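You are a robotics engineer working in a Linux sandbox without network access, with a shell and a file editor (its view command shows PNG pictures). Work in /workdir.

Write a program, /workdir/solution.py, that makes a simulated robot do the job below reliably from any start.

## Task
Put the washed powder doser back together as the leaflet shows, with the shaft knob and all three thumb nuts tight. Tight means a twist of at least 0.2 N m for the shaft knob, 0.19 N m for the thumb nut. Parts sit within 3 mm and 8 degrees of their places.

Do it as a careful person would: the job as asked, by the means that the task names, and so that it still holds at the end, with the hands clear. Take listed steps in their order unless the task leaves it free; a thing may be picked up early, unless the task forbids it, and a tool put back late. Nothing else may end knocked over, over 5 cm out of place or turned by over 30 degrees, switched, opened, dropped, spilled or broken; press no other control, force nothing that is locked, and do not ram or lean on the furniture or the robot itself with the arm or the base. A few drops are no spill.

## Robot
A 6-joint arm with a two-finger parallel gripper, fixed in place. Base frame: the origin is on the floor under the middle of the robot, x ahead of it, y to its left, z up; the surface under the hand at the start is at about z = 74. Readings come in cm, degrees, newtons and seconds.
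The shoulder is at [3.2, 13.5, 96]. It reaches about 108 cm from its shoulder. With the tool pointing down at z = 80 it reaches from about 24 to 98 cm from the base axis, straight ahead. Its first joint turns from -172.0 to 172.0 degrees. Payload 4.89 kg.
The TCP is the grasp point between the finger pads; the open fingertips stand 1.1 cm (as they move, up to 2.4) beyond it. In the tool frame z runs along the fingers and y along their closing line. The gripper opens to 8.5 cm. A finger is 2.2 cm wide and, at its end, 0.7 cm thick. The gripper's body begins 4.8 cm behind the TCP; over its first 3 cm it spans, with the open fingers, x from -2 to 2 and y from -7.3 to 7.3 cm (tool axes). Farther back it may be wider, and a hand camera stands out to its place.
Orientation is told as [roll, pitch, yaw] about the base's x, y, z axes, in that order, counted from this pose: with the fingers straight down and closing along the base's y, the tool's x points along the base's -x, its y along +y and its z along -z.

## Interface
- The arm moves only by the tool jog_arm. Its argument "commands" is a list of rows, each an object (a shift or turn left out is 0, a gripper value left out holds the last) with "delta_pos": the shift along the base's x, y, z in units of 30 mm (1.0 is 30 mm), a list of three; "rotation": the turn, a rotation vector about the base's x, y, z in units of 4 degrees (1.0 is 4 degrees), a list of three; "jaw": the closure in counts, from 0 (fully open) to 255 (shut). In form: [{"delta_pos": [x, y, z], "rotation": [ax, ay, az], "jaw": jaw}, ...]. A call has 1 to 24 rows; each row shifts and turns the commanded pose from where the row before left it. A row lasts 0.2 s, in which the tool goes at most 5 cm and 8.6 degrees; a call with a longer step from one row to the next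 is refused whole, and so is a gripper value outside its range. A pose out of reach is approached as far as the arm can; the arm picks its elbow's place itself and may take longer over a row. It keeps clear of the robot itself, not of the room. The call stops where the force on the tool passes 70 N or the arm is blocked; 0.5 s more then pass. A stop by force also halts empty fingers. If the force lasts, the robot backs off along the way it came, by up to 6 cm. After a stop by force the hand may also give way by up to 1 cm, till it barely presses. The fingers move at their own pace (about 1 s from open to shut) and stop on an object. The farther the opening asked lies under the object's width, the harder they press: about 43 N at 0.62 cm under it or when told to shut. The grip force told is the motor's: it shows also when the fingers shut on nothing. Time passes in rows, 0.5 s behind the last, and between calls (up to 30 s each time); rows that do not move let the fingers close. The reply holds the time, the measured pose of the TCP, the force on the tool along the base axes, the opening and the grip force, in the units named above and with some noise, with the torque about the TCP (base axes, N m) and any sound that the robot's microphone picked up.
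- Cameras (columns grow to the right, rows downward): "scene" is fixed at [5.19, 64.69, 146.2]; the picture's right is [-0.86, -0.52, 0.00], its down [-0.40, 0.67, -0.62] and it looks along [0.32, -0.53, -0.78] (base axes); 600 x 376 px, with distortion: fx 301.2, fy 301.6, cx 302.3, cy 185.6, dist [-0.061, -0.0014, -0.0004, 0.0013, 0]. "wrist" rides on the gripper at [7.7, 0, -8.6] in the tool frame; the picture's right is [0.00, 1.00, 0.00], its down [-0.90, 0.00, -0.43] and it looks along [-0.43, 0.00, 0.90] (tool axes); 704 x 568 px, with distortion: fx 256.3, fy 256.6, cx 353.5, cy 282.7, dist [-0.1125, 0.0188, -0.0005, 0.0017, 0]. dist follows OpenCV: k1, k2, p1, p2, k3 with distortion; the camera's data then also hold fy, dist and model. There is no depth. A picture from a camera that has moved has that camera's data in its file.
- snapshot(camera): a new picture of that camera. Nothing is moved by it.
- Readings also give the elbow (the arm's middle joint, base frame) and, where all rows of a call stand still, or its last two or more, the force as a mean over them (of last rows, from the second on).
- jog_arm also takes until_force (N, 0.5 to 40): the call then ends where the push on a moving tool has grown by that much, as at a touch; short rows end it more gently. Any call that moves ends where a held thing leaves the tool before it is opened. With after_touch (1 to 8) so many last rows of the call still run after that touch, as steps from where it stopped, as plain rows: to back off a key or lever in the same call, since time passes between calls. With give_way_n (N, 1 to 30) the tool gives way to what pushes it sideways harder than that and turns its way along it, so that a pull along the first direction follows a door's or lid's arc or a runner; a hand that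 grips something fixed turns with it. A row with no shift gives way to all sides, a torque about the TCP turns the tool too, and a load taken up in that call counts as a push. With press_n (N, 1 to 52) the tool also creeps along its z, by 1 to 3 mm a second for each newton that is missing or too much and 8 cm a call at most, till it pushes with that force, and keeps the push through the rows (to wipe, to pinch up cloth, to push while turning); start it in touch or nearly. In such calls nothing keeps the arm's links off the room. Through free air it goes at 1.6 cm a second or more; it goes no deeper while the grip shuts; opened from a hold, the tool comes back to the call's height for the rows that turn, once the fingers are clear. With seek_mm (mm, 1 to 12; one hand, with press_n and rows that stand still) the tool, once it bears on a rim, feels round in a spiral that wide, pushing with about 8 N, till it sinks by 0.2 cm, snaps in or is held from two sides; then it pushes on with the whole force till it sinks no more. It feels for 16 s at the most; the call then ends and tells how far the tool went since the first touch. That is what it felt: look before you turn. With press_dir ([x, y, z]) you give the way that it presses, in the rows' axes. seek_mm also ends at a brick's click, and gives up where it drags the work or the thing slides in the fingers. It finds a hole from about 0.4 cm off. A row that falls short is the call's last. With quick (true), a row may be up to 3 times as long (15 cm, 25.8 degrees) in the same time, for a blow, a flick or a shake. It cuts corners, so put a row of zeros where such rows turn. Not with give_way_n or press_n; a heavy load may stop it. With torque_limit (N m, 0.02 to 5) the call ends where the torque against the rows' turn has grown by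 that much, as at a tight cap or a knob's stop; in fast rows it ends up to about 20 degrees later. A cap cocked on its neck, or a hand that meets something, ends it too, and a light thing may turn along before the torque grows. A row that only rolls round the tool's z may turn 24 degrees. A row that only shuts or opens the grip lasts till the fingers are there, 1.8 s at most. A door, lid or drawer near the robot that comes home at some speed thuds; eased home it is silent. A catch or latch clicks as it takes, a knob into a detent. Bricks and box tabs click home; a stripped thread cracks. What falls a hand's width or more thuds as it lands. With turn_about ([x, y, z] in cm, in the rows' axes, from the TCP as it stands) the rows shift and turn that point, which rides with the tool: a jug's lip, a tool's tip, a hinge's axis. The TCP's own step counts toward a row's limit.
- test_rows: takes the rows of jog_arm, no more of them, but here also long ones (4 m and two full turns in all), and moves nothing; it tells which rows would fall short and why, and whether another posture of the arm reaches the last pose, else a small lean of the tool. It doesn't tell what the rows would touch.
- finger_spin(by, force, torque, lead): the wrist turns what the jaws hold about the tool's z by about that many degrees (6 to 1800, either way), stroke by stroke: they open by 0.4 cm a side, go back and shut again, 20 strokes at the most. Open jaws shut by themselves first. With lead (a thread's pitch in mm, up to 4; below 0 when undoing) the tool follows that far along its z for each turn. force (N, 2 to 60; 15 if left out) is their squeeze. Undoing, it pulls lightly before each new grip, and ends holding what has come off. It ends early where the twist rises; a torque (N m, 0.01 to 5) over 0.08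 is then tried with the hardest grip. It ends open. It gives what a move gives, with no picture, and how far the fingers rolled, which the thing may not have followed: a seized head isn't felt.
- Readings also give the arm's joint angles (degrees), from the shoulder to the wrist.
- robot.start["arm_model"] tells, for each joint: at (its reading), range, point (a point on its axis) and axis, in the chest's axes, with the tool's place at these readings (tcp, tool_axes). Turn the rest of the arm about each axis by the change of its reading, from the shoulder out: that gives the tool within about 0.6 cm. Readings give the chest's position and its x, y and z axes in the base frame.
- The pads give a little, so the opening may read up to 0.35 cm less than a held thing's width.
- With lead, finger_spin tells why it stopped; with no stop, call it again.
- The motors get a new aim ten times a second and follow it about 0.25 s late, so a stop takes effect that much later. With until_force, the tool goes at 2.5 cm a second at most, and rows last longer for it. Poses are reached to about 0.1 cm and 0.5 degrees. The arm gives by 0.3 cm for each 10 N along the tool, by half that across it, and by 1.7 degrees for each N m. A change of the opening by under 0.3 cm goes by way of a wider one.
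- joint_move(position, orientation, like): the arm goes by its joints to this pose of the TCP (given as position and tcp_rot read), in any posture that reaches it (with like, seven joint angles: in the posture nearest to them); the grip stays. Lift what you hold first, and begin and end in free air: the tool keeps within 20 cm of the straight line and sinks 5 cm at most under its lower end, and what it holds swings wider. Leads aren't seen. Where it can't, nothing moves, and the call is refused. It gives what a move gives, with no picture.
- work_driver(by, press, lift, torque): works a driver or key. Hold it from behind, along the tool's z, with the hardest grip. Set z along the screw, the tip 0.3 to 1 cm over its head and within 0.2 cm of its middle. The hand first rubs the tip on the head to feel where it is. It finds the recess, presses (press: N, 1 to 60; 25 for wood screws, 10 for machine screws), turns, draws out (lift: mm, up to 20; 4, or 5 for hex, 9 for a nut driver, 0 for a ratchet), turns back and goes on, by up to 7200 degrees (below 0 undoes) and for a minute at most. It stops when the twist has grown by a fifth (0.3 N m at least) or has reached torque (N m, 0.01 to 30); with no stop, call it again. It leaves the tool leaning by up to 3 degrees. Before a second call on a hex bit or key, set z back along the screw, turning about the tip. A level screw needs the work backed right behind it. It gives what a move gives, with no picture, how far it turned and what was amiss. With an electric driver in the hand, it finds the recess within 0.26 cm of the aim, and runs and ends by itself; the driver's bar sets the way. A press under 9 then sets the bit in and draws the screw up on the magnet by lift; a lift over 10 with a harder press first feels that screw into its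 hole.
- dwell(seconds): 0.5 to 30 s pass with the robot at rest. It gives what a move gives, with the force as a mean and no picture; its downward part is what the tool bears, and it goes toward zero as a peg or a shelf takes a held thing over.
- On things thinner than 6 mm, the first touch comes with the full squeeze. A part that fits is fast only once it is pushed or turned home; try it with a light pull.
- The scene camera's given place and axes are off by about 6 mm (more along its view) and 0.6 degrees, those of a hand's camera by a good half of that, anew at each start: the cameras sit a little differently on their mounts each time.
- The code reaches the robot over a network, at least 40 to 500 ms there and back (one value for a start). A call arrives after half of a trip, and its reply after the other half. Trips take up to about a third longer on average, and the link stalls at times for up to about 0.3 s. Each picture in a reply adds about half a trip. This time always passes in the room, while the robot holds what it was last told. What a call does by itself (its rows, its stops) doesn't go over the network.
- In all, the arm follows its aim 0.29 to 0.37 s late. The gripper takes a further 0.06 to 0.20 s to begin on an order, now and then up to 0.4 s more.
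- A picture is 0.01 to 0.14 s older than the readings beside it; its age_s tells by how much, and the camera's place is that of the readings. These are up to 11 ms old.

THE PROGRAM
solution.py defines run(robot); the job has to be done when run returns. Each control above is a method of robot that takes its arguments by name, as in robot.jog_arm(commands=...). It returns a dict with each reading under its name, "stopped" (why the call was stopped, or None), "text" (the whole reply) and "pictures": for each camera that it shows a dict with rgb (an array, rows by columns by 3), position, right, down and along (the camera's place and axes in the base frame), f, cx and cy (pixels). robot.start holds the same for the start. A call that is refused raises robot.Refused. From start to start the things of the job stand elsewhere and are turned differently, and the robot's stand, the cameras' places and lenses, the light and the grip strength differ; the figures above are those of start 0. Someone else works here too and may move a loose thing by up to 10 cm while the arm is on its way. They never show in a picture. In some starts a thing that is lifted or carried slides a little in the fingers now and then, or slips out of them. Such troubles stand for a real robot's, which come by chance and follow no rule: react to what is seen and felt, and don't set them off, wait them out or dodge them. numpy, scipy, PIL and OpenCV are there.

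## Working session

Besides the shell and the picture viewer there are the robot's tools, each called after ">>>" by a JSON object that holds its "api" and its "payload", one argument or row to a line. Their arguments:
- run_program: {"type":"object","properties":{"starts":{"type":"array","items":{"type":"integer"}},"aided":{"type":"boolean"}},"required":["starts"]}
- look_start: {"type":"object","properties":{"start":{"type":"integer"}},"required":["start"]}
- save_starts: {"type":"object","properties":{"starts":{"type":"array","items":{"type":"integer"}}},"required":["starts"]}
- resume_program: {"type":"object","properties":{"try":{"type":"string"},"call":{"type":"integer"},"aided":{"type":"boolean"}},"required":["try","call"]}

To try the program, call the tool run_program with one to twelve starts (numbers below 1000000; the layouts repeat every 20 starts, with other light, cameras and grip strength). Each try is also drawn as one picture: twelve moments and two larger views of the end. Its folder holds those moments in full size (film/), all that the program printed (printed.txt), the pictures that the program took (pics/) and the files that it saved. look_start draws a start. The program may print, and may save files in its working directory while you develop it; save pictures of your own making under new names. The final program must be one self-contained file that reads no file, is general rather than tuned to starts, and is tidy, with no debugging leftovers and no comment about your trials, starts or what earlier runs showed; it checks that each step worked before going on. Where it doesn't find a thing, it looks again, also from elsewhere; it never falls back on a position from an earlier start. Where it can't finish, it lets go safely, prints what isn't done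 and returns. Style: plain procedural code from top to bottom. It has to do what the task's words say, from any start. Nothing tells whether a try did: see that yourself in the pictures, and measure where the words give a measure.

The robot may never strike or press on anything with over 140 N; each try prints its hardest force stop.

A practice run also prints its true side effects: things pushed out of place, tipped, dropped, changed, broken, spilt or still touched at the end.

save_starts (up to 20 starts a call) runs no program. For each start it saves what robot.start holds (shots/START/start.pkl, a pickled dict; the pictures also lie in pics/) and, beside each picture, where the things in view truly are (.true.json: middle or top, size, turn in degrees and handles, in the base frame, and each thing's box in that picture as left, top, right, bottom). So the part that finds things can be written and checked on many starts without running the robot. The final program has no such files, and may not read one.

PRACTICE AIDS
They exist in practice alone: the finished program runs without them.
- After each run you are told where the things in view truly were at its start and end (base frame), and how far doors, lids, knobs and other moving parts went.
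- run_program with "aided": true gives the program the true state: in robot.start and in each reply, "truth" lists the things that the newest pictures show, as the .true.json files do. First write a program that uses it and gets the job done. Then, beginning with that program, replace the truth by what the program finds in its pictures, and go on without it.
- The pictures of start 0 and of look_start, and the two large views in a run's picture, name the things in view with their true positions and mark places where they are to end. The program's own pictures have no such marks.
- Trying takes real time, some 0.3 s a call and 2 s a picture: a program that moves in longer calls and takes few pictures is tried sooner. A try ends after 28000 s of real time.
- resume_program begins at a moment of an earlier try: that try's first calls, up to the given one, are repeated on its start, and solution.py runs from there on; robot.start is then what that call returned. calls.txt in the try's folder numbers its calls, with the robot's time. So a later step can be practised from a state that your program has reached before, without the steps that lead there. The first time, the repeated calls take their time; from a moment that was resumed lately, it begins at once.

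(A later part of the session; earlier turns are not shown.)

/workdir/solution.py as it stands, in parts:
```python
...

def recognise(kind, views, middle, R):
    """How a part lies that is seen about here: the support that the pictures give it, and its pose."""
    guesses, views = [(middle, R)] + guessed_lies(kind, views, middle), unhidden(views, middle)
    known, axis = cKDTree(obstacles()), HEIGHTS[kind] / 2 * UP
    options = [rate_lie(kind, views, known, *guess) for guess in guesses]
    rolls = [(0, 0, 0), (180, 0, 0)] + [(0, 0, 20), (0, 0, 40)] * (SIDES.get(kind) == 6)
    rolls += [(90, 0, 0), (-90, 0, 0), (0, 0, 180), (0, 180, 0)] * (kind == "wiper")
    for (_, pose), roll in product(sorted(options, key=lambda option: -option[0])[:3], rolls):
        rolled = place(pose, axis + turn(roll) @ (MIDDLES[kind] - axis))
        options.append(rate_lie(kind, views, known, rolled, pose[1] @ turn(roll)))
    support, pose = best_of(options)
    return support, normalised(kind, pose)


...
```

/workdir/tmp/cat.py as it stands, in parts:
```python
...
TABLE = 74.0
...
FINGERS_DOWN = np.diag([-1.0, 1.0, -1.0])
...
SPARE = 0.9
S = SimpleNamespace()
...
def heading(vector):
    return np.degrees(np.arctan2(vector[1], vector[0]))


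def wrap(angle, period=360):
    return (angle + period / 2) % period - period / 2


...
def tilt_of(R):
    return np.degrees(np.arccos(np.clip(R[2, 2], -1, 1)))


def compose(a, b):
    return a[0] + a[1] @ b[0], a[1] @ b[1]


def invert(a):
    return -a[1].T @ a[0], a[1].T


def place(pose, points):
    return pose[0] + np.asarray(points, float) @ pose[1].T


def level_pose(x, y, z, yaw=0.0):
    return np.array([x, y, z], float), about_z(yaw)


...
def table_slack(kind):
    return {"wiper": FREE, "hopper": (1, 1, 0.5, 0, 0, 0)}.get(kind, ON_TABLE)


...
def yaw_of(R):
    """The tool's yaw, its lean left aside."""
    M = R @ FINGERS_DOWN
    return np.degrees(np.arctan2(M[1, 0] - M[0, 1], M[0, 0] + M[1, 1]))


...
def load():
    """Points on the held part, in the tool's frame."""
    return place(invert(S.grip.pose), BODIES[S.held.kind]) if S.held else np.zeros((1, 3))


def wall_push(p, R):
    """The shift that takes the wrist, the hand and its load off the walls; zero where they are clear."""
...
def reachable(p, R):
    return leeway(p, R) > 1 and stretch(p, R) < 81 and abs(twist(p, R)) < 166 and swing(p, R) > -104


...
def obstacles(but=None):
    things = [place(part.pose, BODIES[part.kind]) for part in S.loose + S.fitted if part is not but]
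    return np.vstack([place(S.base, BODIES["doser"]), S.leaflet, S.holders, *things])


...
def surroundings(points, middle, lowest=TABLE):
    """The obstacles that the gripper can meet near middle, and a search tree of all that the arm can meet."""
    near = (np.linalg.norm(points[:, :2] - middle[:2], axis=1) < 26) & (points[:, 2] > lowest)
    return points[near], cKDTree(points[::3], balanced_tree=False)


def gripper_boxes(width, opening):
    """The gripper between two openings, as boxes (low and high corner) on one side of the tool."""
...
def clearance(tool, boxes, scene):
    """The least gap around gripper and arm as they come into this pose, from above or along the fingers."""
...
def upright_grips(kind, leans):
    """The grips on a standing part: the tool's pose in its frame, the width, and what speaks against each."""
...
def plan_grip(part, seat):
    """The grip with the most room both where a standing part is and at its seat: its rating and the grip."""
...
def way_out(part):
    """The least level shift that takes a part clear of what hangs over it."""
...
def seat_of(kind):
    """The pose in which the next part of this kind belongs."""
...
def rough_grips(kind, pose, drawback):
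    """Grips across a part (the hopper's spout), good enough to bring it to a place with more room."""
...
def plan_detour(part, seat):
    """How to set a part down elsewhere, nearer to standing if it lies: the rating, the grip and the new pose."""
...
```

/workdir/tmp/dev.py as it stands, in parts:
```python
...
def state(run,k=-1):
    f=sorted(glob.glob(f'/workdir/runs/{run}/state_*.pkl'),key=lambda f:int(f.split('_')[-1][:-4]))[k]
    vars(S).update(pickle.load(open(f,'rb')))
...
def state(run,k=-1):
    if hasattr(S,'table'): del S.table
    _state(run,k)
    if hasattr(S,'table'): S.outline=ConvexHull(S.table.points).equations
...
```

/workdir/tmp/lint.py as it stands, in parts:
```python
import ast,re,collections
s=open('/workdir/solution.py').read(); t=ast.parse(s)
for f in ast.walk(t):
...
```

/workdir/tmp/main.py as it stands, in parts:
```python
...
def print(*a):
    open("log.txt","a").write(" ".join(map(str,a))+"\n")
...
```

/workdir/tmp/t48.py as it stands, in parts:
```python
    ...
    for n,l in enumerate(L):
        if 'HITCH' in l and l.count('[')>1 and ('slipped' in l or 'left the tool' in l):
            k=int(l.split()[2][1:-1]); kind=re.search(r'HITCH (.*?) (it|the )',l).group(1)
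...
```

```bash
cd /workdir && cat > tmp/pl.py <<'E'
import sys, json, glob, re
d=sys.argv[1]; a,b=int(sys.argv[2]),int(sys.argv[3])
calls=[l.split() for l in open(d+'/calls.txt') if 'snapshot' in l]
fs=sorted(glob.glob(d+'/pics/*wrist.json'),key=lambda f:int(f.split('/')[-1].split('_')[0]))
for k,f in enumerate(fs):
    if a<=k<=b:
        j=json.load(open(f)); c=calls[k-1] if k else ['0','0']
        print(k, f.split('/')[-1].split('_')[0], 'c',c[0],'t',c[1], [round(x,1) for x in j['position']])
E
python3 tmp/pl.py runs/037_start3016 25 190 | awk '{printf "%s; ", $0}' | sed 's/, / /g'
```

```text
25 086 c 70 t 124.0 [64.0 -12.1 99.4]; 26 088 c 72 t 125.6 [63.9 -11.9 92.0]; 27 094 c 77 t 131.1 [64.1 -12.0 88.3]; 28 098 c 80 t 138.4 [61.2 -25.6 95.6]; 29 102 c 84 t 144.7 [61.1 -25.8 93.0]; 30 106 c 87 t 148.4 [61.1 -25.7 99.8]; 31 110 c 90 t 153.7 [36.8 -3.1 99.5]; 32 112 c 92 t 155.4 [36.8 -3.0 92.1]; 33 117 c 97 t 160.8 [37.0 -2.9 88.2]; 34 125 c 103 t 173.6 [64.2 -4.7 106.2]; 35 127 c 105 t 177.7 [41.7 -11.6 105.9]; 36 129 c 107 t 181.7 [55.9 -30.4 106.0]; 37 133 c 110 t 194.5 [86.8 -43.1 103.2]; 38 135 c 112 t 199.0 [72.6 -43.5 107.2]; 39 138 c 114 t 203.1 [78.3 -57.0 101.3]; 40 141 c 117 t 213.2 [87.2 -42.3 103.3]; 41 144 c 119 t 218.0 [72.9 -42.9 107.3]; 42 146 c 121 t 222.1 [78.5 -55.9 103.2]; 43 150 c 124 t 231.7 [85.1 -32.9 106.5]; 44 152 c 126 t 236.2 [71.1 -34.6 98.5]; 45 154 c 128 t 240.7 [77.4 -47.3 106.4]; 46 157 c 130 t 248.2 [13.5 -57.4 106.0]; 47 159 c 132 t 251.2 [43.3 -68.5 112.0]; 48 161 c 134 t 254.1 [64.8 -50.8 111.9]; 49 163 c 136 t 257.0 [36.0 -40.2 106.2]; 50 165 c 138 t 260.1 [44.6 -9.3 105.9]; 51 168 c 140 t 263.2 [75.8 -0.6 106.0]; 52 170 c 142 t 265.8 [80.3 -25.4 112.1]; 53 172 c 144 t 268.1 [85.3 -7.6 111.9]; 54 174 c 146 t 271.0 [87.2 19.9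 105.8]; 55 177 c 148 t 283.8 [84.3 -32.6 104.2]; 56 179 c 150 t 288.3 [70.4 -34.4 98.6]; 57 181 c 152 t 292.8 [76.8 -47.0 104.5]; 58 185 c 155 t 303.0 [58.6 -23.7 99.8]; 59 187 c 157 t 307.1 [44.6 -24.4 99.8]; 60 189 c 159 t 311.2 [50.1 -37.5 99.8]; 61 193 c 162 t 320.5 [70.7 -20.3 102.2]; 62 195 c 164 t 324.6 [53.3 -23.1 102.1]; 63 197 c 166 t 328.7 [61.9 -38.5 102.1]; 64 201 c 169 t 366.0 [62.1 -7.8 102.2]; 65 203 c 171 t 370.1 [45.2 -13.0 102.1]; 66 205 c 173 t 374.4 [55.8 -27.2 102.2]; 67 209 c 176 t 409.9 [79.4 -5.2 99.7]; 68 211 c 178 t 411.6 [79.4 -5.3 92.2]; 69 216 c 183 t 417.0 [79.4 -5.3 88.3]; 70 219 c 186 t 424.9 [61.0 -30.5 95.5]; 71 225 c 191 t 432.5 [61.0 -30.4 99.7]; 72 228 c 194 t 437.7 [72.9 2.1 99.5]; 73 230 c 196 t 439.3 [72.8 2.2 92.0]; 74 235 c 201 t 444.7 [72.9 2.1 88.3]; 75 240 c 205 t 453.6 [62.1 -15.7 95.5]; 76 245 c 210 t 461.0 [62.1 -15.7 100.0]; 77 248 c 213 t 466.5 [76.2 8.0 99.7]; 78 250 c 215 t 468.1 [76.2 8.1 92.1]; 79 255 c 220 t 473.5 [76.3 8.1 88.2]; 80 260 c 224 t 483.5 [52.2 -22.5 95.3]; 81 265 c 229 t 491.1 [52.3 -22.5 99.9]; 82 268 c 232 t 497.4 [67.4 20.4 99.5]; 83 270 c 234 t 499.1 [67.2 20.4 92.0]; 84 275 c 239 t 504.5 [67.3 20.5 88.3]; 85 282 c 245 t 515.6 [77.0 29.4 105.9]; 86 284 c 247 t 519.7 [61.2 11.8 105.8]; 87 286 c 249 t 523.9 [83.0 2.6 105.9]; 88 289 c 252 t 533.7 [75.5 26.6 95.4]; 89 292 c 254 t 539.0 [66.4 15.8 95.4]; 90 294 c 256 t 544.2 [79.8 11.0 95.6]; 91 297 c 259 t 557.4 [59.1 -11.4 95.9]; 92 299 c 261 t 562.2 [45.2 -15.1 96.2]; 93 301 c 263 t 567.1 [53.2 -26.7 96.2]; 94 305 c 266 t 576.9 [48.8 -9.9 94.8]; 95 307 c 268 t 582.2 [34.9 -12.5 94.7]; 96 309 c 270 t 587.5 [42.4 -24.4 94.8]; 97 312 c 273 t 597.7 [57.1 -15.2 95.3]; 98 314 c 275 t 603.0 [43.3 -17.4 95.3]; 99 317 c 277 t 608.2 [50.2 -29.9 95.2]; 100 319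 c 279 t 613.7 [17.0 -45.5 106.0]; 101 321 c 281 t 616.1 [32.5 -61.0 105.8]; 102 323 c 283 t 619.0 [53.9 -39.6 106.0]; 103 325 c 285 t 621.5 [38.2 -24.1 105.7]; 104 327 c 287 t 624.4 [59.2 -2.9 106.1]; 105 329 c 289 t 627.1 [78.6 16.1 105.9]; 106 331 c 291 t 629.4 [86.7 1.8 105.9]; 107 333 c 293 t 631.9 [73.8 -17.2 106.1]; 108 336 c 295 t 647.6 [86.2 -35.8 109.0]; 109 338 c 297 t 652.2 [72.2 -37.1 103.1]; 110 340 c 299 t 656.3 [78.4 -49.9 109.1]; 111 343 c 302 t 666.4 [96.3 -13.1 96.2]; 112 345 c 304 t 671.3 [83.5 -18.4 96.0]; 113 347 c 306 t 675.8 [92.8 -29.0 100.0]; 114 351 c 309 t 685.6 [87.6 -36.6 110.2]; 115 353 c 311 t 689.8 [74.5 -38.7 110.3]; 116 355 c 313 t 693.9 [79.4 -50.9 110.3]; 117 358 c 316 t 704.6 [70.8 -20.2 101.9]; 118 360 c 318 t 708.6 [53.4 -23.0 101.8]; 119 362 c 320 t 712.7 [61.9 -38.5 101.9]; 120 366 c 323 t 750.2 [73.5 -19.8 103.9]; 121 368 c 325 t 754.3 [59.8 -22.7 103.8]; 122 370 c 327 t 758.4 [67.3 -34.4 103.9]; 123 373 c 330 t 766.4 [76.7 25.3 101.9]; 124 375 c 332 t 770.5 [64.6 12.4 102.0]; 125 377 c 334 t 774.6 [81.0 5.5 102.0]; 126 381 c 337 t 789.5 [67.2 16.5 99.4]; 127 383 c 339 t 791.1 [67.3 16.3 91.9]; 128 388 c 344 t 796.5 [67.2 16.5 88.1]; 129 392 c 348 t 807.6 [62.0 -22.4 95.5]; 130 396 c 352 t 813.9 [62.2 -22.2 92.7]; 131 399 c 355 t 817.6 [62.2 -22.3 99.8]; 132 401 c 357 t 819.2 [62.2 -22.3 99.8]; 133 403 c 359 t 821.5 [63.3 -24.5 97.6]; 134 405 c 361 t 827.2 [55.7 -37.7 97.6]; 135 409 c 364 t 834.2 [69.2 -19.6 105.9]; 136 411 c 366 t 838.3 [45.8 -22.0 105.9]; 137 413 c 368 t 842.4 [56.3 -43.3 106.0]; 138 416 c 371 t 858.0 [37.4 -56.8 96.7]; 139 418 c 373 t 862.9 [25.5 -49.2 96.8]; 140 420 c 375 t 867.8 [22.3 -63.1 96.8]; 141 424 c 378 t 880.1 [34.8 -54.5 95.2]; 142 427 c 381 t 887.0 [19.6 -60.0 95.1]; 143 430 c 384 t 892.4 [43.1 -59.1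 95.6]; 144 432 c 386 t 894.1 [37.7 -59.8 90.6]; 145 442 c 396 t 913.8 [45.0 -59.3 106.0]; 146 444 c 398 t 917.9 [25.2 -46.5 106.0]; 147 446 c 400 t 921.9 [19.8 -69.6 106.1]; 148 450 c 403 t 932.0 [38.0 -63.7 98.7]; 149 452 c 405 t 936.9 [24.2 -53.7 98.6]; 150 454 c 407 t 941.8 [19.3 -70.0 98.6]; 151 456 c 409 t 951.2 [13.4 -57.4 106.1]; 152 458 c 411 t 954.3 [45.0 -70.8 111.9]; 153 460 c 413 t 957.1 [66.4 -52.5 112.0]; 154 462 c 415 t 960.2 [36.0 -40.5 106.0]; 155 464 c 417 t 963.3 [44.7 -9.3 106.2]; 156 466 c 419 t 966.4 [75.6 -0.6 105.9]; 157 468 c 421 t 969.3 [87.6 -28.0 112.0]; 158 470 c 423 t 971.7 [93.3 -8.1 111.9]; 159 472 c 425 t 974.6 [91.4 20.4 105.9]; 160 475 c 427 t 980.6 [65.9 19.5 92.9]; 161 477 c 429 t 985.9 [56.9 9.6 92.8]; 162 479 c 431 t 991.1 [69.2 4.4 92.7]; 163 482 c 434 t 1009.6 [82.0 -18.1 102.7]; 164 484 c 436 t 1013.6 [68.4 -21.9 102.6]; 165 486 c 438 t 1017.7 [76.7 -33.2 102.6]; 166 489 c 441 t 1026.6 [85.0 -33.6 106.9]; 167 491 c 443 t 1031.1 [70.9 -35.1 99.2]; 168 494 c 445 t 1035.6 [77.2 -47.8 108.9]; 169 497 c 448 t 1045.8 [35.5 -62.9 97.4]; 170 499 c 450 t 1050.7 [24.2 -54.6 97.3]; 171 501 c 452 t 1055.5 [20.2 -68.2 97.5]; 172 504 c 455 t 1064.0 [70.8 -20.0 102.0]; 173 506 c 457 t 1068.1 [53.3 -22.9 102.0]; 174 508 c 459 t 1072.1 [62.1 -38.4 102.1]; 175 512 c 462 t 1109.8 [68.8 -33.2 105.0]; 176 514 c 464 t 1113.9 [54.7 -33.4 105.0]; 177 516 c 466 t 1118.0 [59.8 -46.5 105.0]; 178 519 c 469 t 1128.5 [41.4 -59.6 102.1]; 179 521 c 471 t 1132.5 [26.4 -50.0 102.1]; 180 523 c 473 t 1136.6 [22.7 -67.2 102.1]; 181 526 c 476 t 1158.2 [37.4 -65.4 95.8]; 182 528 c 478 t 1163.1 [26.0 -56.9 95.9]; 183 531 c 480 t 1168.0 [21.9 -70.8 95.9]; 184 534 c 483 t 1177.6 [37.6 -61.8 95.1]; 185 536 c 485 t 1182.9 [25.9 -53.4 95.0]; 186 538 c 487 t 1188.1 [22.4 -67.3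 95.0]; 187 541 c 490 t 1197.7 [34.4 -64.9 96.8]; 188 543 c 492 t 1202.6 [23.4 -56.1 96.6]; 189 545 c 494 t 1207.5 [19.0 -69.8 96.7]; 190 549 c 498 t 1218.1 [45.0 -59.4 106.0]; 
```

```bash
cd /workdir && cat > tmp/pm.py <<'E'
import sys, cv2, numpy as np
d=sys.argv[1]; cols=int(sys.argv[2]); sc=float(sys.argv[3])
ims=[]
for k in sys.argv[4:]:
    im=cv2.imread(f'{d}/pics/{int(k):03d}_wrist.png')[:420]
    im=np.clip(255*(im/255.)**.75,0,255).astype(np.uint8)
    im=cv2.resize(im,None,fx=sc,fy=sc,interpolation=cv2.INTER_AREA); cv2.putText(im,k,(5,20),0,.7,(0,255,255),2); ims.append(im)
while len(ims)%cols: ims.append(0*ims[0])
cv2.imwrite('/workdir/tmp/v.png',np.vstack([np.hstack(ims[k:k+cols]) for k in range(0,len(ims),cols)]))
E
python3 tmp/pm.py runs/037_start3016 2 1 117 125 127 129; sed -n 96,104p runs/037_start3016/calls.txt
```

```text
96 160.7 s jog_arm
97 160.8 s snapshot
98 162.9 s jog_arm
99 166.3 s jog_arm
100 167.8 s jog_arm
101 168.9 s jog_arm
102 173.5 s jog_arm
103 173.6 s snapshot
104 177.6 s jog_arm
```

View /workdir/tmp/v.png

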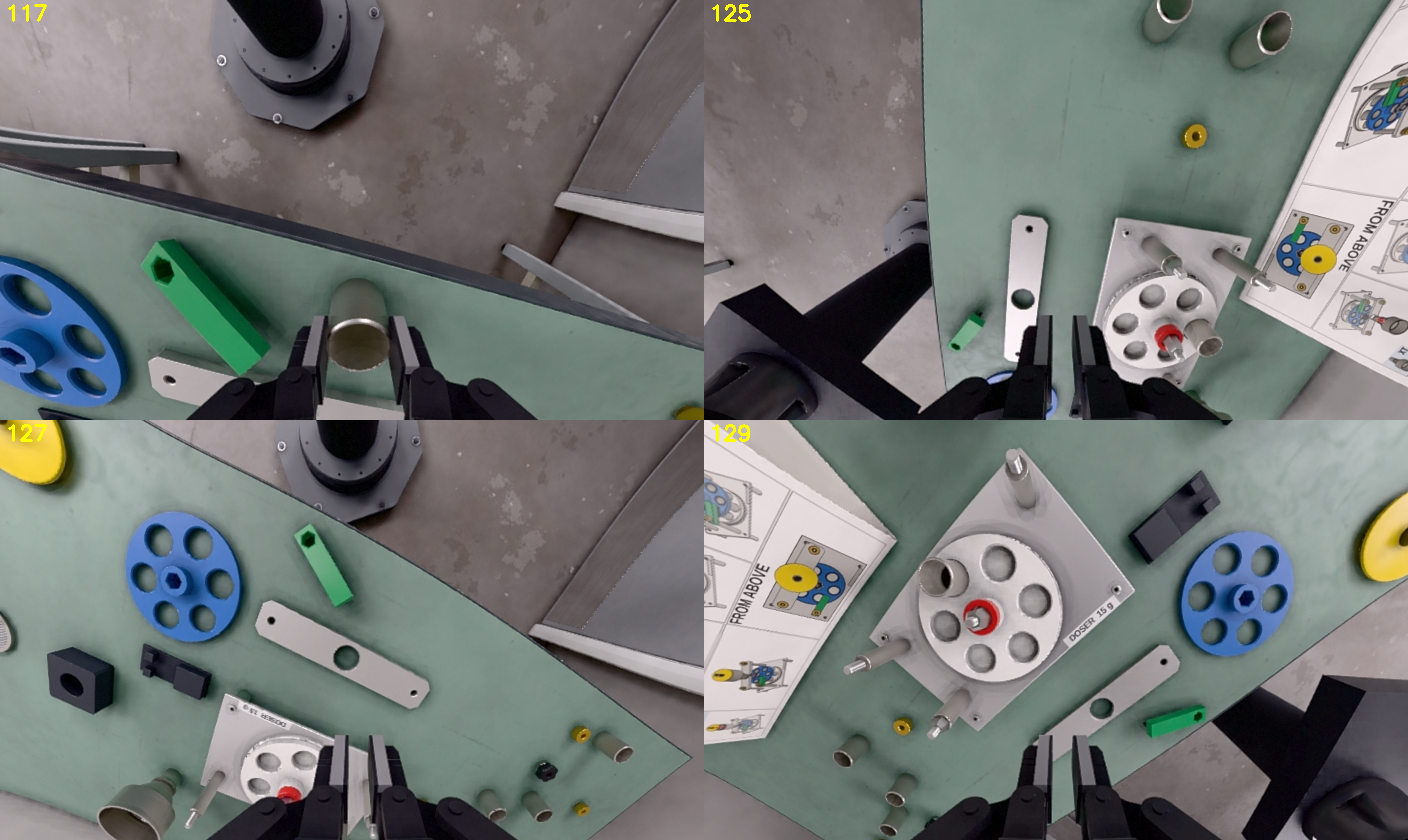

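```bash
cd /workdir && cat > tmp/drops.py <<'E'
import glob,re,numpy as np
num=lambda s:np.array([float(x) for x in s.split()])
for f in sorted(glob.glob('runs/0[1-3]*/log.txt')):
    L=open(f).read().split('\n')
    if 'x_drop' in open(f.replace('log.txt','solution.py')).read(): continue
    for i,l in enumerate(L):
        m=re.search(r'HITCH (\w+(?: disc)?) (.*?) \[([-\d. ]+)\]',l)
        if m and ('left the tool' in l or 'slipped' in l) and m[1] in('sleeve','nut','knob','ring'):
            p=num(m[3]); nxt=None
            for k in L[i+1:]:
                r=re.search(r'recognise '+m[1]+r' .*-> \[([-\d. ]+)\] tilt (\d+) ([-\d.]+)',k)
                if r: nxt=r
                if 'missed {}' in k or ' take ' in k or 'HITCH' in k: break
            if nxt: q=num(nxt[1]); print(f.split('/')[1],m[1],'z%.0f'%(p[2]-74),'d%.0f'%np.hypot(*(q-p)[:2]),'h%.0f'%(q[2]-74),'t'+nxt[2],nxt[3])
E
python3 tmp/drops.py | sort -k2,2 -k3.2n | awk '{printf "%s; ", $0}' | sed 's/_start/:/g'; echo; ls runs/034*/ runs/033_start2014 runs/0*_start*14 -d; ls runs/034*/state* | tail -20
```

```text
016:18 knob z18 d9 h1 t1 0.85; 016:8 knob z18 d2 h1 t1 0.86; 017:3 knob z18 d8 h1 t1 0.81; 018:38 knob z18 d10 h1 t1 0.82; 027:108 knob z7 d0 h1 t1 0.81; 029:1216 knob z7 d0 h1 t2 0.89; 033:2019 knob z18 d10 h1 t1 0.85; 036:3011 knob z17 d10 h1 t0 0.77; 016:8 nut z17 d8 h1 t0 0.82; 017:9 nut z18 d2 h1 t90 0.92; 017:9 nut z19 d31 h1 t0 0.0; 021:10 nut z6 d2 h1 t4 0.86; 021:10 nut z6 d2 h1 t90 0.93; 021:10 nut z7 d0 h1 t2 0.83; 029:1214 nut z16 d17 h1 t1 0.82; 029:1214 nut z18 d4 h1 t3 0.84; 033:2012 nut z6 d4 h1 t179 0.88; 036:3006 nut z16 d11 h1 t92 0.92; 036:3010 nut z17 d10 h1 t2 0.81; 016:8 ring z17 d10 h1 t1 0.98; 018:29 ring z18 d9 h1 t1 0.97; 021:10 ring z16 d3 h6 t3 0.8; 035:2015 ring z6 d0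 h1 t178 0.99; 015:1 sleeve z8 d45 h3 t153 0.2; 015:16 sleeve z19 d22 h2 t89 0.87; 016:12 sleeve z20 d19 h2 t1 0.87; 016:8 sleeve z20 d1 h2 t180 0.87; 017:18 sleeve z9 d0 h2 t0 0.86; 017:7 sleeve z9 d0 h2 t0 0.87; 017:9 sleeve z9 d0 h2 t0 0.74; 018:29 sleeve z21 d3 h2 t90 0.82; 018:38 sleeve z18 d0 h2 t90 0.87; 020:21 sleeve z18 d3 h2 t1 0.84; 020:24 sleeve z9 d0 h2 t1 0.83; 020:24 sleeve z9 d1 h2 t180 0.81; 021:10 sleeve z9 d0 h2 t1 0.8; 021:10 sleeve z9 d48 h2 t98 0.11; 027:102 sleeve z18 d6 h2 t88 0.9; 027:104 sleeve z20 d2 h2 t1 0.87; 027:108 sleeve z18 d17 h2 t90 0.76; 028:115 sleeve z9 d3 h2 t90 0.84; 028:117 sleeve z19 d10 h2 t90 0.75; 028:117 sleeve z21 d12 h2 t92 0.83; 029:1202 sleeve z21 d12 h2 t90 0.83; 029:1202 sleeve z21 d2 h2 t88 0.87; 029:1204 sleeve z9 d0 h2 t179 0.88; 029:1214 sleeve z21 d10 h2 t1 0.81; 029:1216 sleeve z18 d18 h2 t179 0.84; 033:2012 sleeve z9 d1 h2 t0 0.78; 033:2014 sleeve z9 d0 h2 t0 0.8; 033:2015 sleeve z21 d14 h2 t89 0.86; 033:2015 sleeve z9 d0 h2 t0 0.82; 033:2016 sleeve z21 d1 h2 t0 0.81; 033:2019 sleeve z8 d0 h2 t0 0.86; 033:2019 sleeve z9 d3 h2 t92 0.88; 035:2012 sleeve z6 d1 h2 t89 0.9; 035:2014 sleeve z9 d4 h2 t91 0.84; 035:2015 sleeve z21 d16 h2 t90 0.92; 035:2015 sleeve z6 d1 h2 t90 0.86; 036:3002 sleeve z9 d3 h2 t89 0.79; 036:3002 sleeve z9 d5 h2 t90 0.84; 036:3006 sleeve z10 d1 h2 t0 0.81; 036:3006 sleeve z20 d17 h2 t0 0.82; 036:3006 sleeve z21 d8 h2 t87 0.76; 036:3010 sleeve z21 d5 h2 t89 0.86; 036:3010 sleeve z21 d7 h2 t90 0.83; 
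runs/013_start14
runs/022_start14
runs/028_start114
runs/029_start1214
runs/033_start2014
runs/033_start2014
runs/034_start2014
runs/034_start2014/
runs/035_start2014
runs/037_start3014
runs/034_start2014/state_103.pkl
runs/034_start2014/state_41.pkl
runs/034_start2014/state_84.pkl
```

```bash
cd /workdir && grep CHECKPOINT runs/029_start1214/log.txt | tr '\n' ' '; nproc; cat > tmp/t_under.py <<'E'
exec(open('tmp/dev.py').read())
state('029_start1214',14); S.tried=[]; S.held=None; S.phantoms=[]
print(S.base[0],heading(S.base[1][:,0]),[p.kind for p in S.fitted][-3:],[p.kind for p in S.loose])
S.loose=[p for p in S.loose if p.kind!='nut']
part=SimpleNamespace(kind='nut',pose=level_pose(64.3,-25.3,TABLE),slack=table_slack('nut')); S.loose.append(part)
print(place(invert(S.base),part.pose[0]))
t=time.time(); seat=seat_of('nut'); print(plan_grip(part,seat)[0], plan_detour(part,seat)[0], time.time()-t)
scene=surroundings(obstacles(part),part.pose[0],TABLE+.1)
grips=[*upright_grips('nut',range(-48,49,8)),*rough_grips('nut',part.pose,1)]
res=sorted([(clearance(compose(part.pose,g.pose),gripper_boxes(g.width,g.width+SPARE),scene),k) for k,g in enumerate(grips)])[::-1]
for c,k in res[:8]:
    g=grips[k]; tool=compose(part.pose,g.pose); print(round(c,2),round(g.cost,2),round(tilt_of(tool[1]@FINGERS_DOWN)),round(wrap(yaw_of(tool[1])+45)),reachable(*tool),wall_push(*tool))
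print(way_out(part))
E
python3 tmp/t_under.py; python3 tmp/pl.py runs/037_start3014 140 175 | awk '{printf "%s; ", $0}' | sed 's/, / /g'
```

```text
[29 t48 p14] CHECKPOINT 0 [50 t96 p19] CHECKPOINT 1 [69 t138 p24] CHECKPOINT 2 [87 t169 p29] CHECKPOINT 3 [131 t256 p43] CHECKPOINT 4 [149 t284 p48] CHECKPOINT 5 [168 t315 p53] CHECKPOINT 6 [187 t346 p58] CHECKPOINT 7 [206 t384 p63] CHECKPOINT 8 [225 t416 p68] CHECKPOINT 9 [273 t528 p72] CHECKPOINT 10 [297 t573 p79] CHECKPOINT 11 [364 t709 p83] CHECKPOINT 12 [384 t742 p89] CHECKPOINT 13 [533 t1030 p111] CHECKPOINT 14 [625 t1193 p115] CHECKPOINT 15 [644 t1226 p120] CHECKPOINT 16 [663 t1262 p125] CHECKPOINT 17 [682 t1293 p130] CHECKPOINT 18 2
[ 59.343 -38.242  74.   ] -45.01391703716377 ['nut', 'bridge', 'nut'] ['lid', 'screen', 'nut', 'hopper']
[-5.649 12.655  0.   ]
-inf -inf 9.992988586425781
-0.31 1.76 36 -87 True [0. 0. 0.]
-0.31 1.76 36 93 True [0. 0. 0.]
-0.34 1.27 18 -87 True [0. 0. 0.]
-0.43 1.46 54 93 True [0. 0. 0.]
-0.44 1.76 36 -99 True [0. 0. 0.]
-0.44 1.76 36 81 True [0. 0. 0.]
-0.44 1.23 36 -99 True [0. 0. 0.]
-0.44 1.23 36 81 True [0. 0. 0.]
[2.25 0.   0.  ]
140 621 c 566 t 1150.6 [56.7 -21.9 100.5]; 141 623 c 568 t 1154.9 [63.8 -33.2 100.5]; 142 626 c 571 t 1164.9 [68.0 -32.0 102.0]; 143 628 c 573 t 1169.1 [50.5 -31.8 101.9]; 144 630 c 575 t 1173.4 [56.3 -48.8 102.0]; 145 634 c 578 t 1210.7 [71.7 -17.3 102.0]; 146 636 c 580 t 1215.0 [54.5 -21.0 102.0]; 147 638 c 582 t 1219.3 [63.6 -36.0 102.0]; 148 641 c 585 t 1253.9 [70.1 -31.5 104.8]; 149 643 c 587 t 1258.2 [56.9 -32.0 104.8]; 150 645 c 589 t 1262.5 [62.0 -44.4 104.9]; 151 650 c 593 t 1273.0 [74.1 -14.9 106.0]; 152 652 c 595 t 1277.3 [51.0 -19.6 106.0]; 153 654 c 597 t 1281.6 [63.4 -39.6 106.0]; 154 657 c 600 t 1291.5 [69.7 -19.5 101.0]; 155 659 c 602 t 1295.8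 [56.6 -22.1 101.0]; 156 661 c 604 t 1300.1 [63.6 -33.5 100.9]; 157 665 c 608 t 1322.5 [74.0 -14.8 106.0]; 158 667 c 610 t 1326.8 [51.0 -19.6 106.0]; 159 669 c 612 t 1331.0 [63.4 -39.7 106.0]; 160 673 c 615 t 1341.5 [69.9 -19.5 101.0]; 161 675 c 617 t 1345.8 [56.9 -22.1 100.9]; 162 677 c 619 t 1350.1 [63.9 -33.4 100.9]; 163 679 c 621 t 1356.3 [13.4 -55.9 105.9]; 164 681 c 623 t 1358.9 [29.3 -71.3 105.9]; 165 683 c 625 t 1362.0 [50.2 -50.2 105.8]; 166 685 c 627 t 1364.7 [34.8 -34.7 105.8]; 167 687 c 629 t 1367.8 [56.0 -13.4 105.9]; 168 689 c 631 t 1370.7 [75.1 5.8 106.0]; 169 691 c 633 t 1373.1 [86.8 -8.4 105.8]; 170 693 c 635 t 1376.0 [70.4 -27.6 105.8]; 171 695 c 637 t 1384.3 [69.9 -19.4 100.6]; 172 697 c 639 t 1388.6 [56.9 -22.1 100.4]; 173 699 c 641 t 1392.9 [63.9 -33.3 100.5]; 174 702 c 644 t 1403.4 [68.3 -32.0 101.7]; 175 704 c 646 t 1407.7 [50.6 -32.0 101.5]; 
```

```bash
cd /workdir && python3 tmp/pl.py runs/037_start3014 100 141 | awk '{printf "%s; ", $0}' | sed 's/, / /g'; python3 tmp/pm.py runs/037_start3014 2 1 657 659 661 650
```

```text
100 402 c 357 t 698.6 [70.8 -4.6 85.4]; 101 407 c 361 t 708.3 [67.6 -34.8 99.9]; 102 463 c 414 t 830.2 [54.5 -56.2 96.1]; 103 465 c 416 t 832.1 [54.6 -56.1 88.5]; 104 470 c 421 t 837.6 [54.6 -56.1 85.2]; 105 473 c 424 t 845.8 [69.5 -37.5 100.0]; 106 477 c 428 t 853.6 [69.6 -37.5 96.3]; 107 480 c 431 t 858.0 [69.6 -37.5 103.4]; 108 483 c 434 t 864.6 [59.3 5.7 96.7]; 109 485 c 436 t 866.4 [59.5 5.8 89.1]; 110 490 c 441 t 872.1 [59.5 5.6 85.4]; 111 494 c 444 t 880.3 [73.5 -41.3 100.3]; 112 550 c 498 t 1000.4 [73.1 -18.3 96.6]; 113 552 c 500 t 1002.2 [73.0 -18.4 89.2]; 114 557 c 505 t 1008.0 [73.2 -18.5 85.4]; 115 563 c 511 t 1017.6 [78.7 -14.2 105.9]; 116 565 c 513 t 1021.8 [56.0 -19.9 105.9]; 117 568 c 515 t 1026.1 [68.8 -39.5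 106.0]; 118 571 c 518 t 1035.7 [70.2 -19.3 100.7]; 119 573 c 520 t 1039.9 [57.2 -22.0 100.6]; 120 575 c 522 t 1044.2 [64.0 -33.2 100.7]; 121 579 c 526 t 1064.0 [74.2 -14.7 106.0]; 122 581 c 528 t 1068.2 [51.2 -19.4 105.9]; 123 583 c 530 t 1072.5 [63.5 -39.5 105.9]; 124 587 c 533 t 1082.3 [69.7 -19.3 100.6]; 125 589 c 535 t 1086.6 [56.8 -21.9 100.7]; 126 591 c 537 t 1090.8 [63.7 -33.3 100.7]; 127 593 c 539 t 1097.7 [10.0 -67.6 105.9]; 128 595 c 541 t 1100.6 [36.7 -71.8 111.8]; 129 597 c 543 t 1103.6 [58.0 -57.3 112.2]; 130 599 c 545 t 1106.5 [32.5 -50.9 105.8]; 131 601 c 547 t 1109.7 [40.9 -19.8 105.7]; 132 603 c 549 t 1113.0 [72.0 -11.3 105.8]; 133 605 c 551 t 1115.8 [76.1 -34.0 111.8]; 134 607 c 553 t 1118.3 [83.3 -15.9 112.1]; 135 609 c 555 t 1121.2 [87.6 10.0 105.7]; 136 611 c 557 t 1127.5 [69.7 -19.2 100.5]; 137 613 c 559 t 1131.8 [56.7 -22.1 100.5]; 138 615 c 561 t 1136.1 [63.7 -33.4 100.5]; 139 619 c 564 t 1146.3 [69.7 -19.2 100.5]; 140 621 c 566 t 1150.6 [56.7 -21.9 100.5]; 141 623 c 568 t 1154.9 [63.8 -33.2 100.5]; 
```

View /workdir/tmp/v.png

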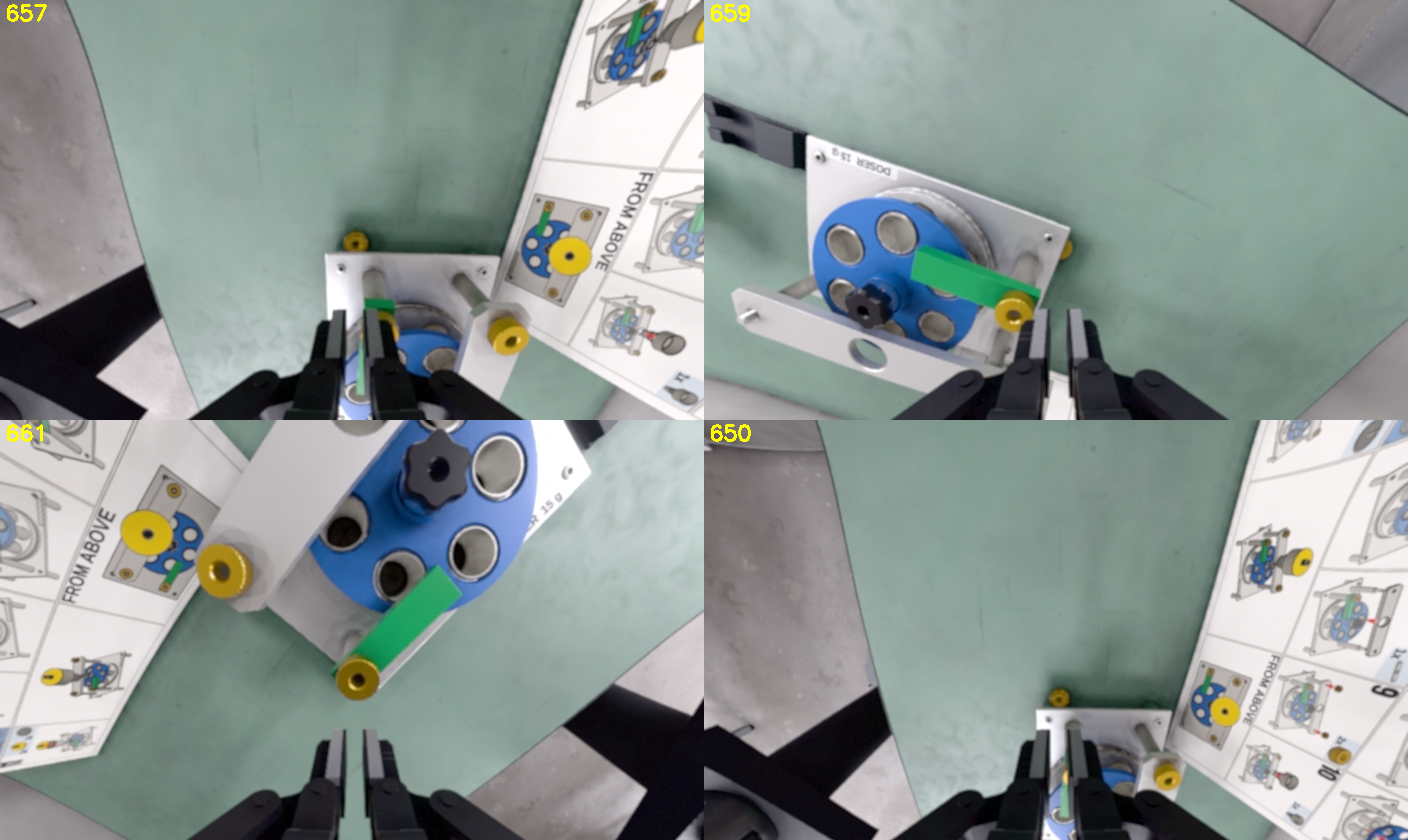

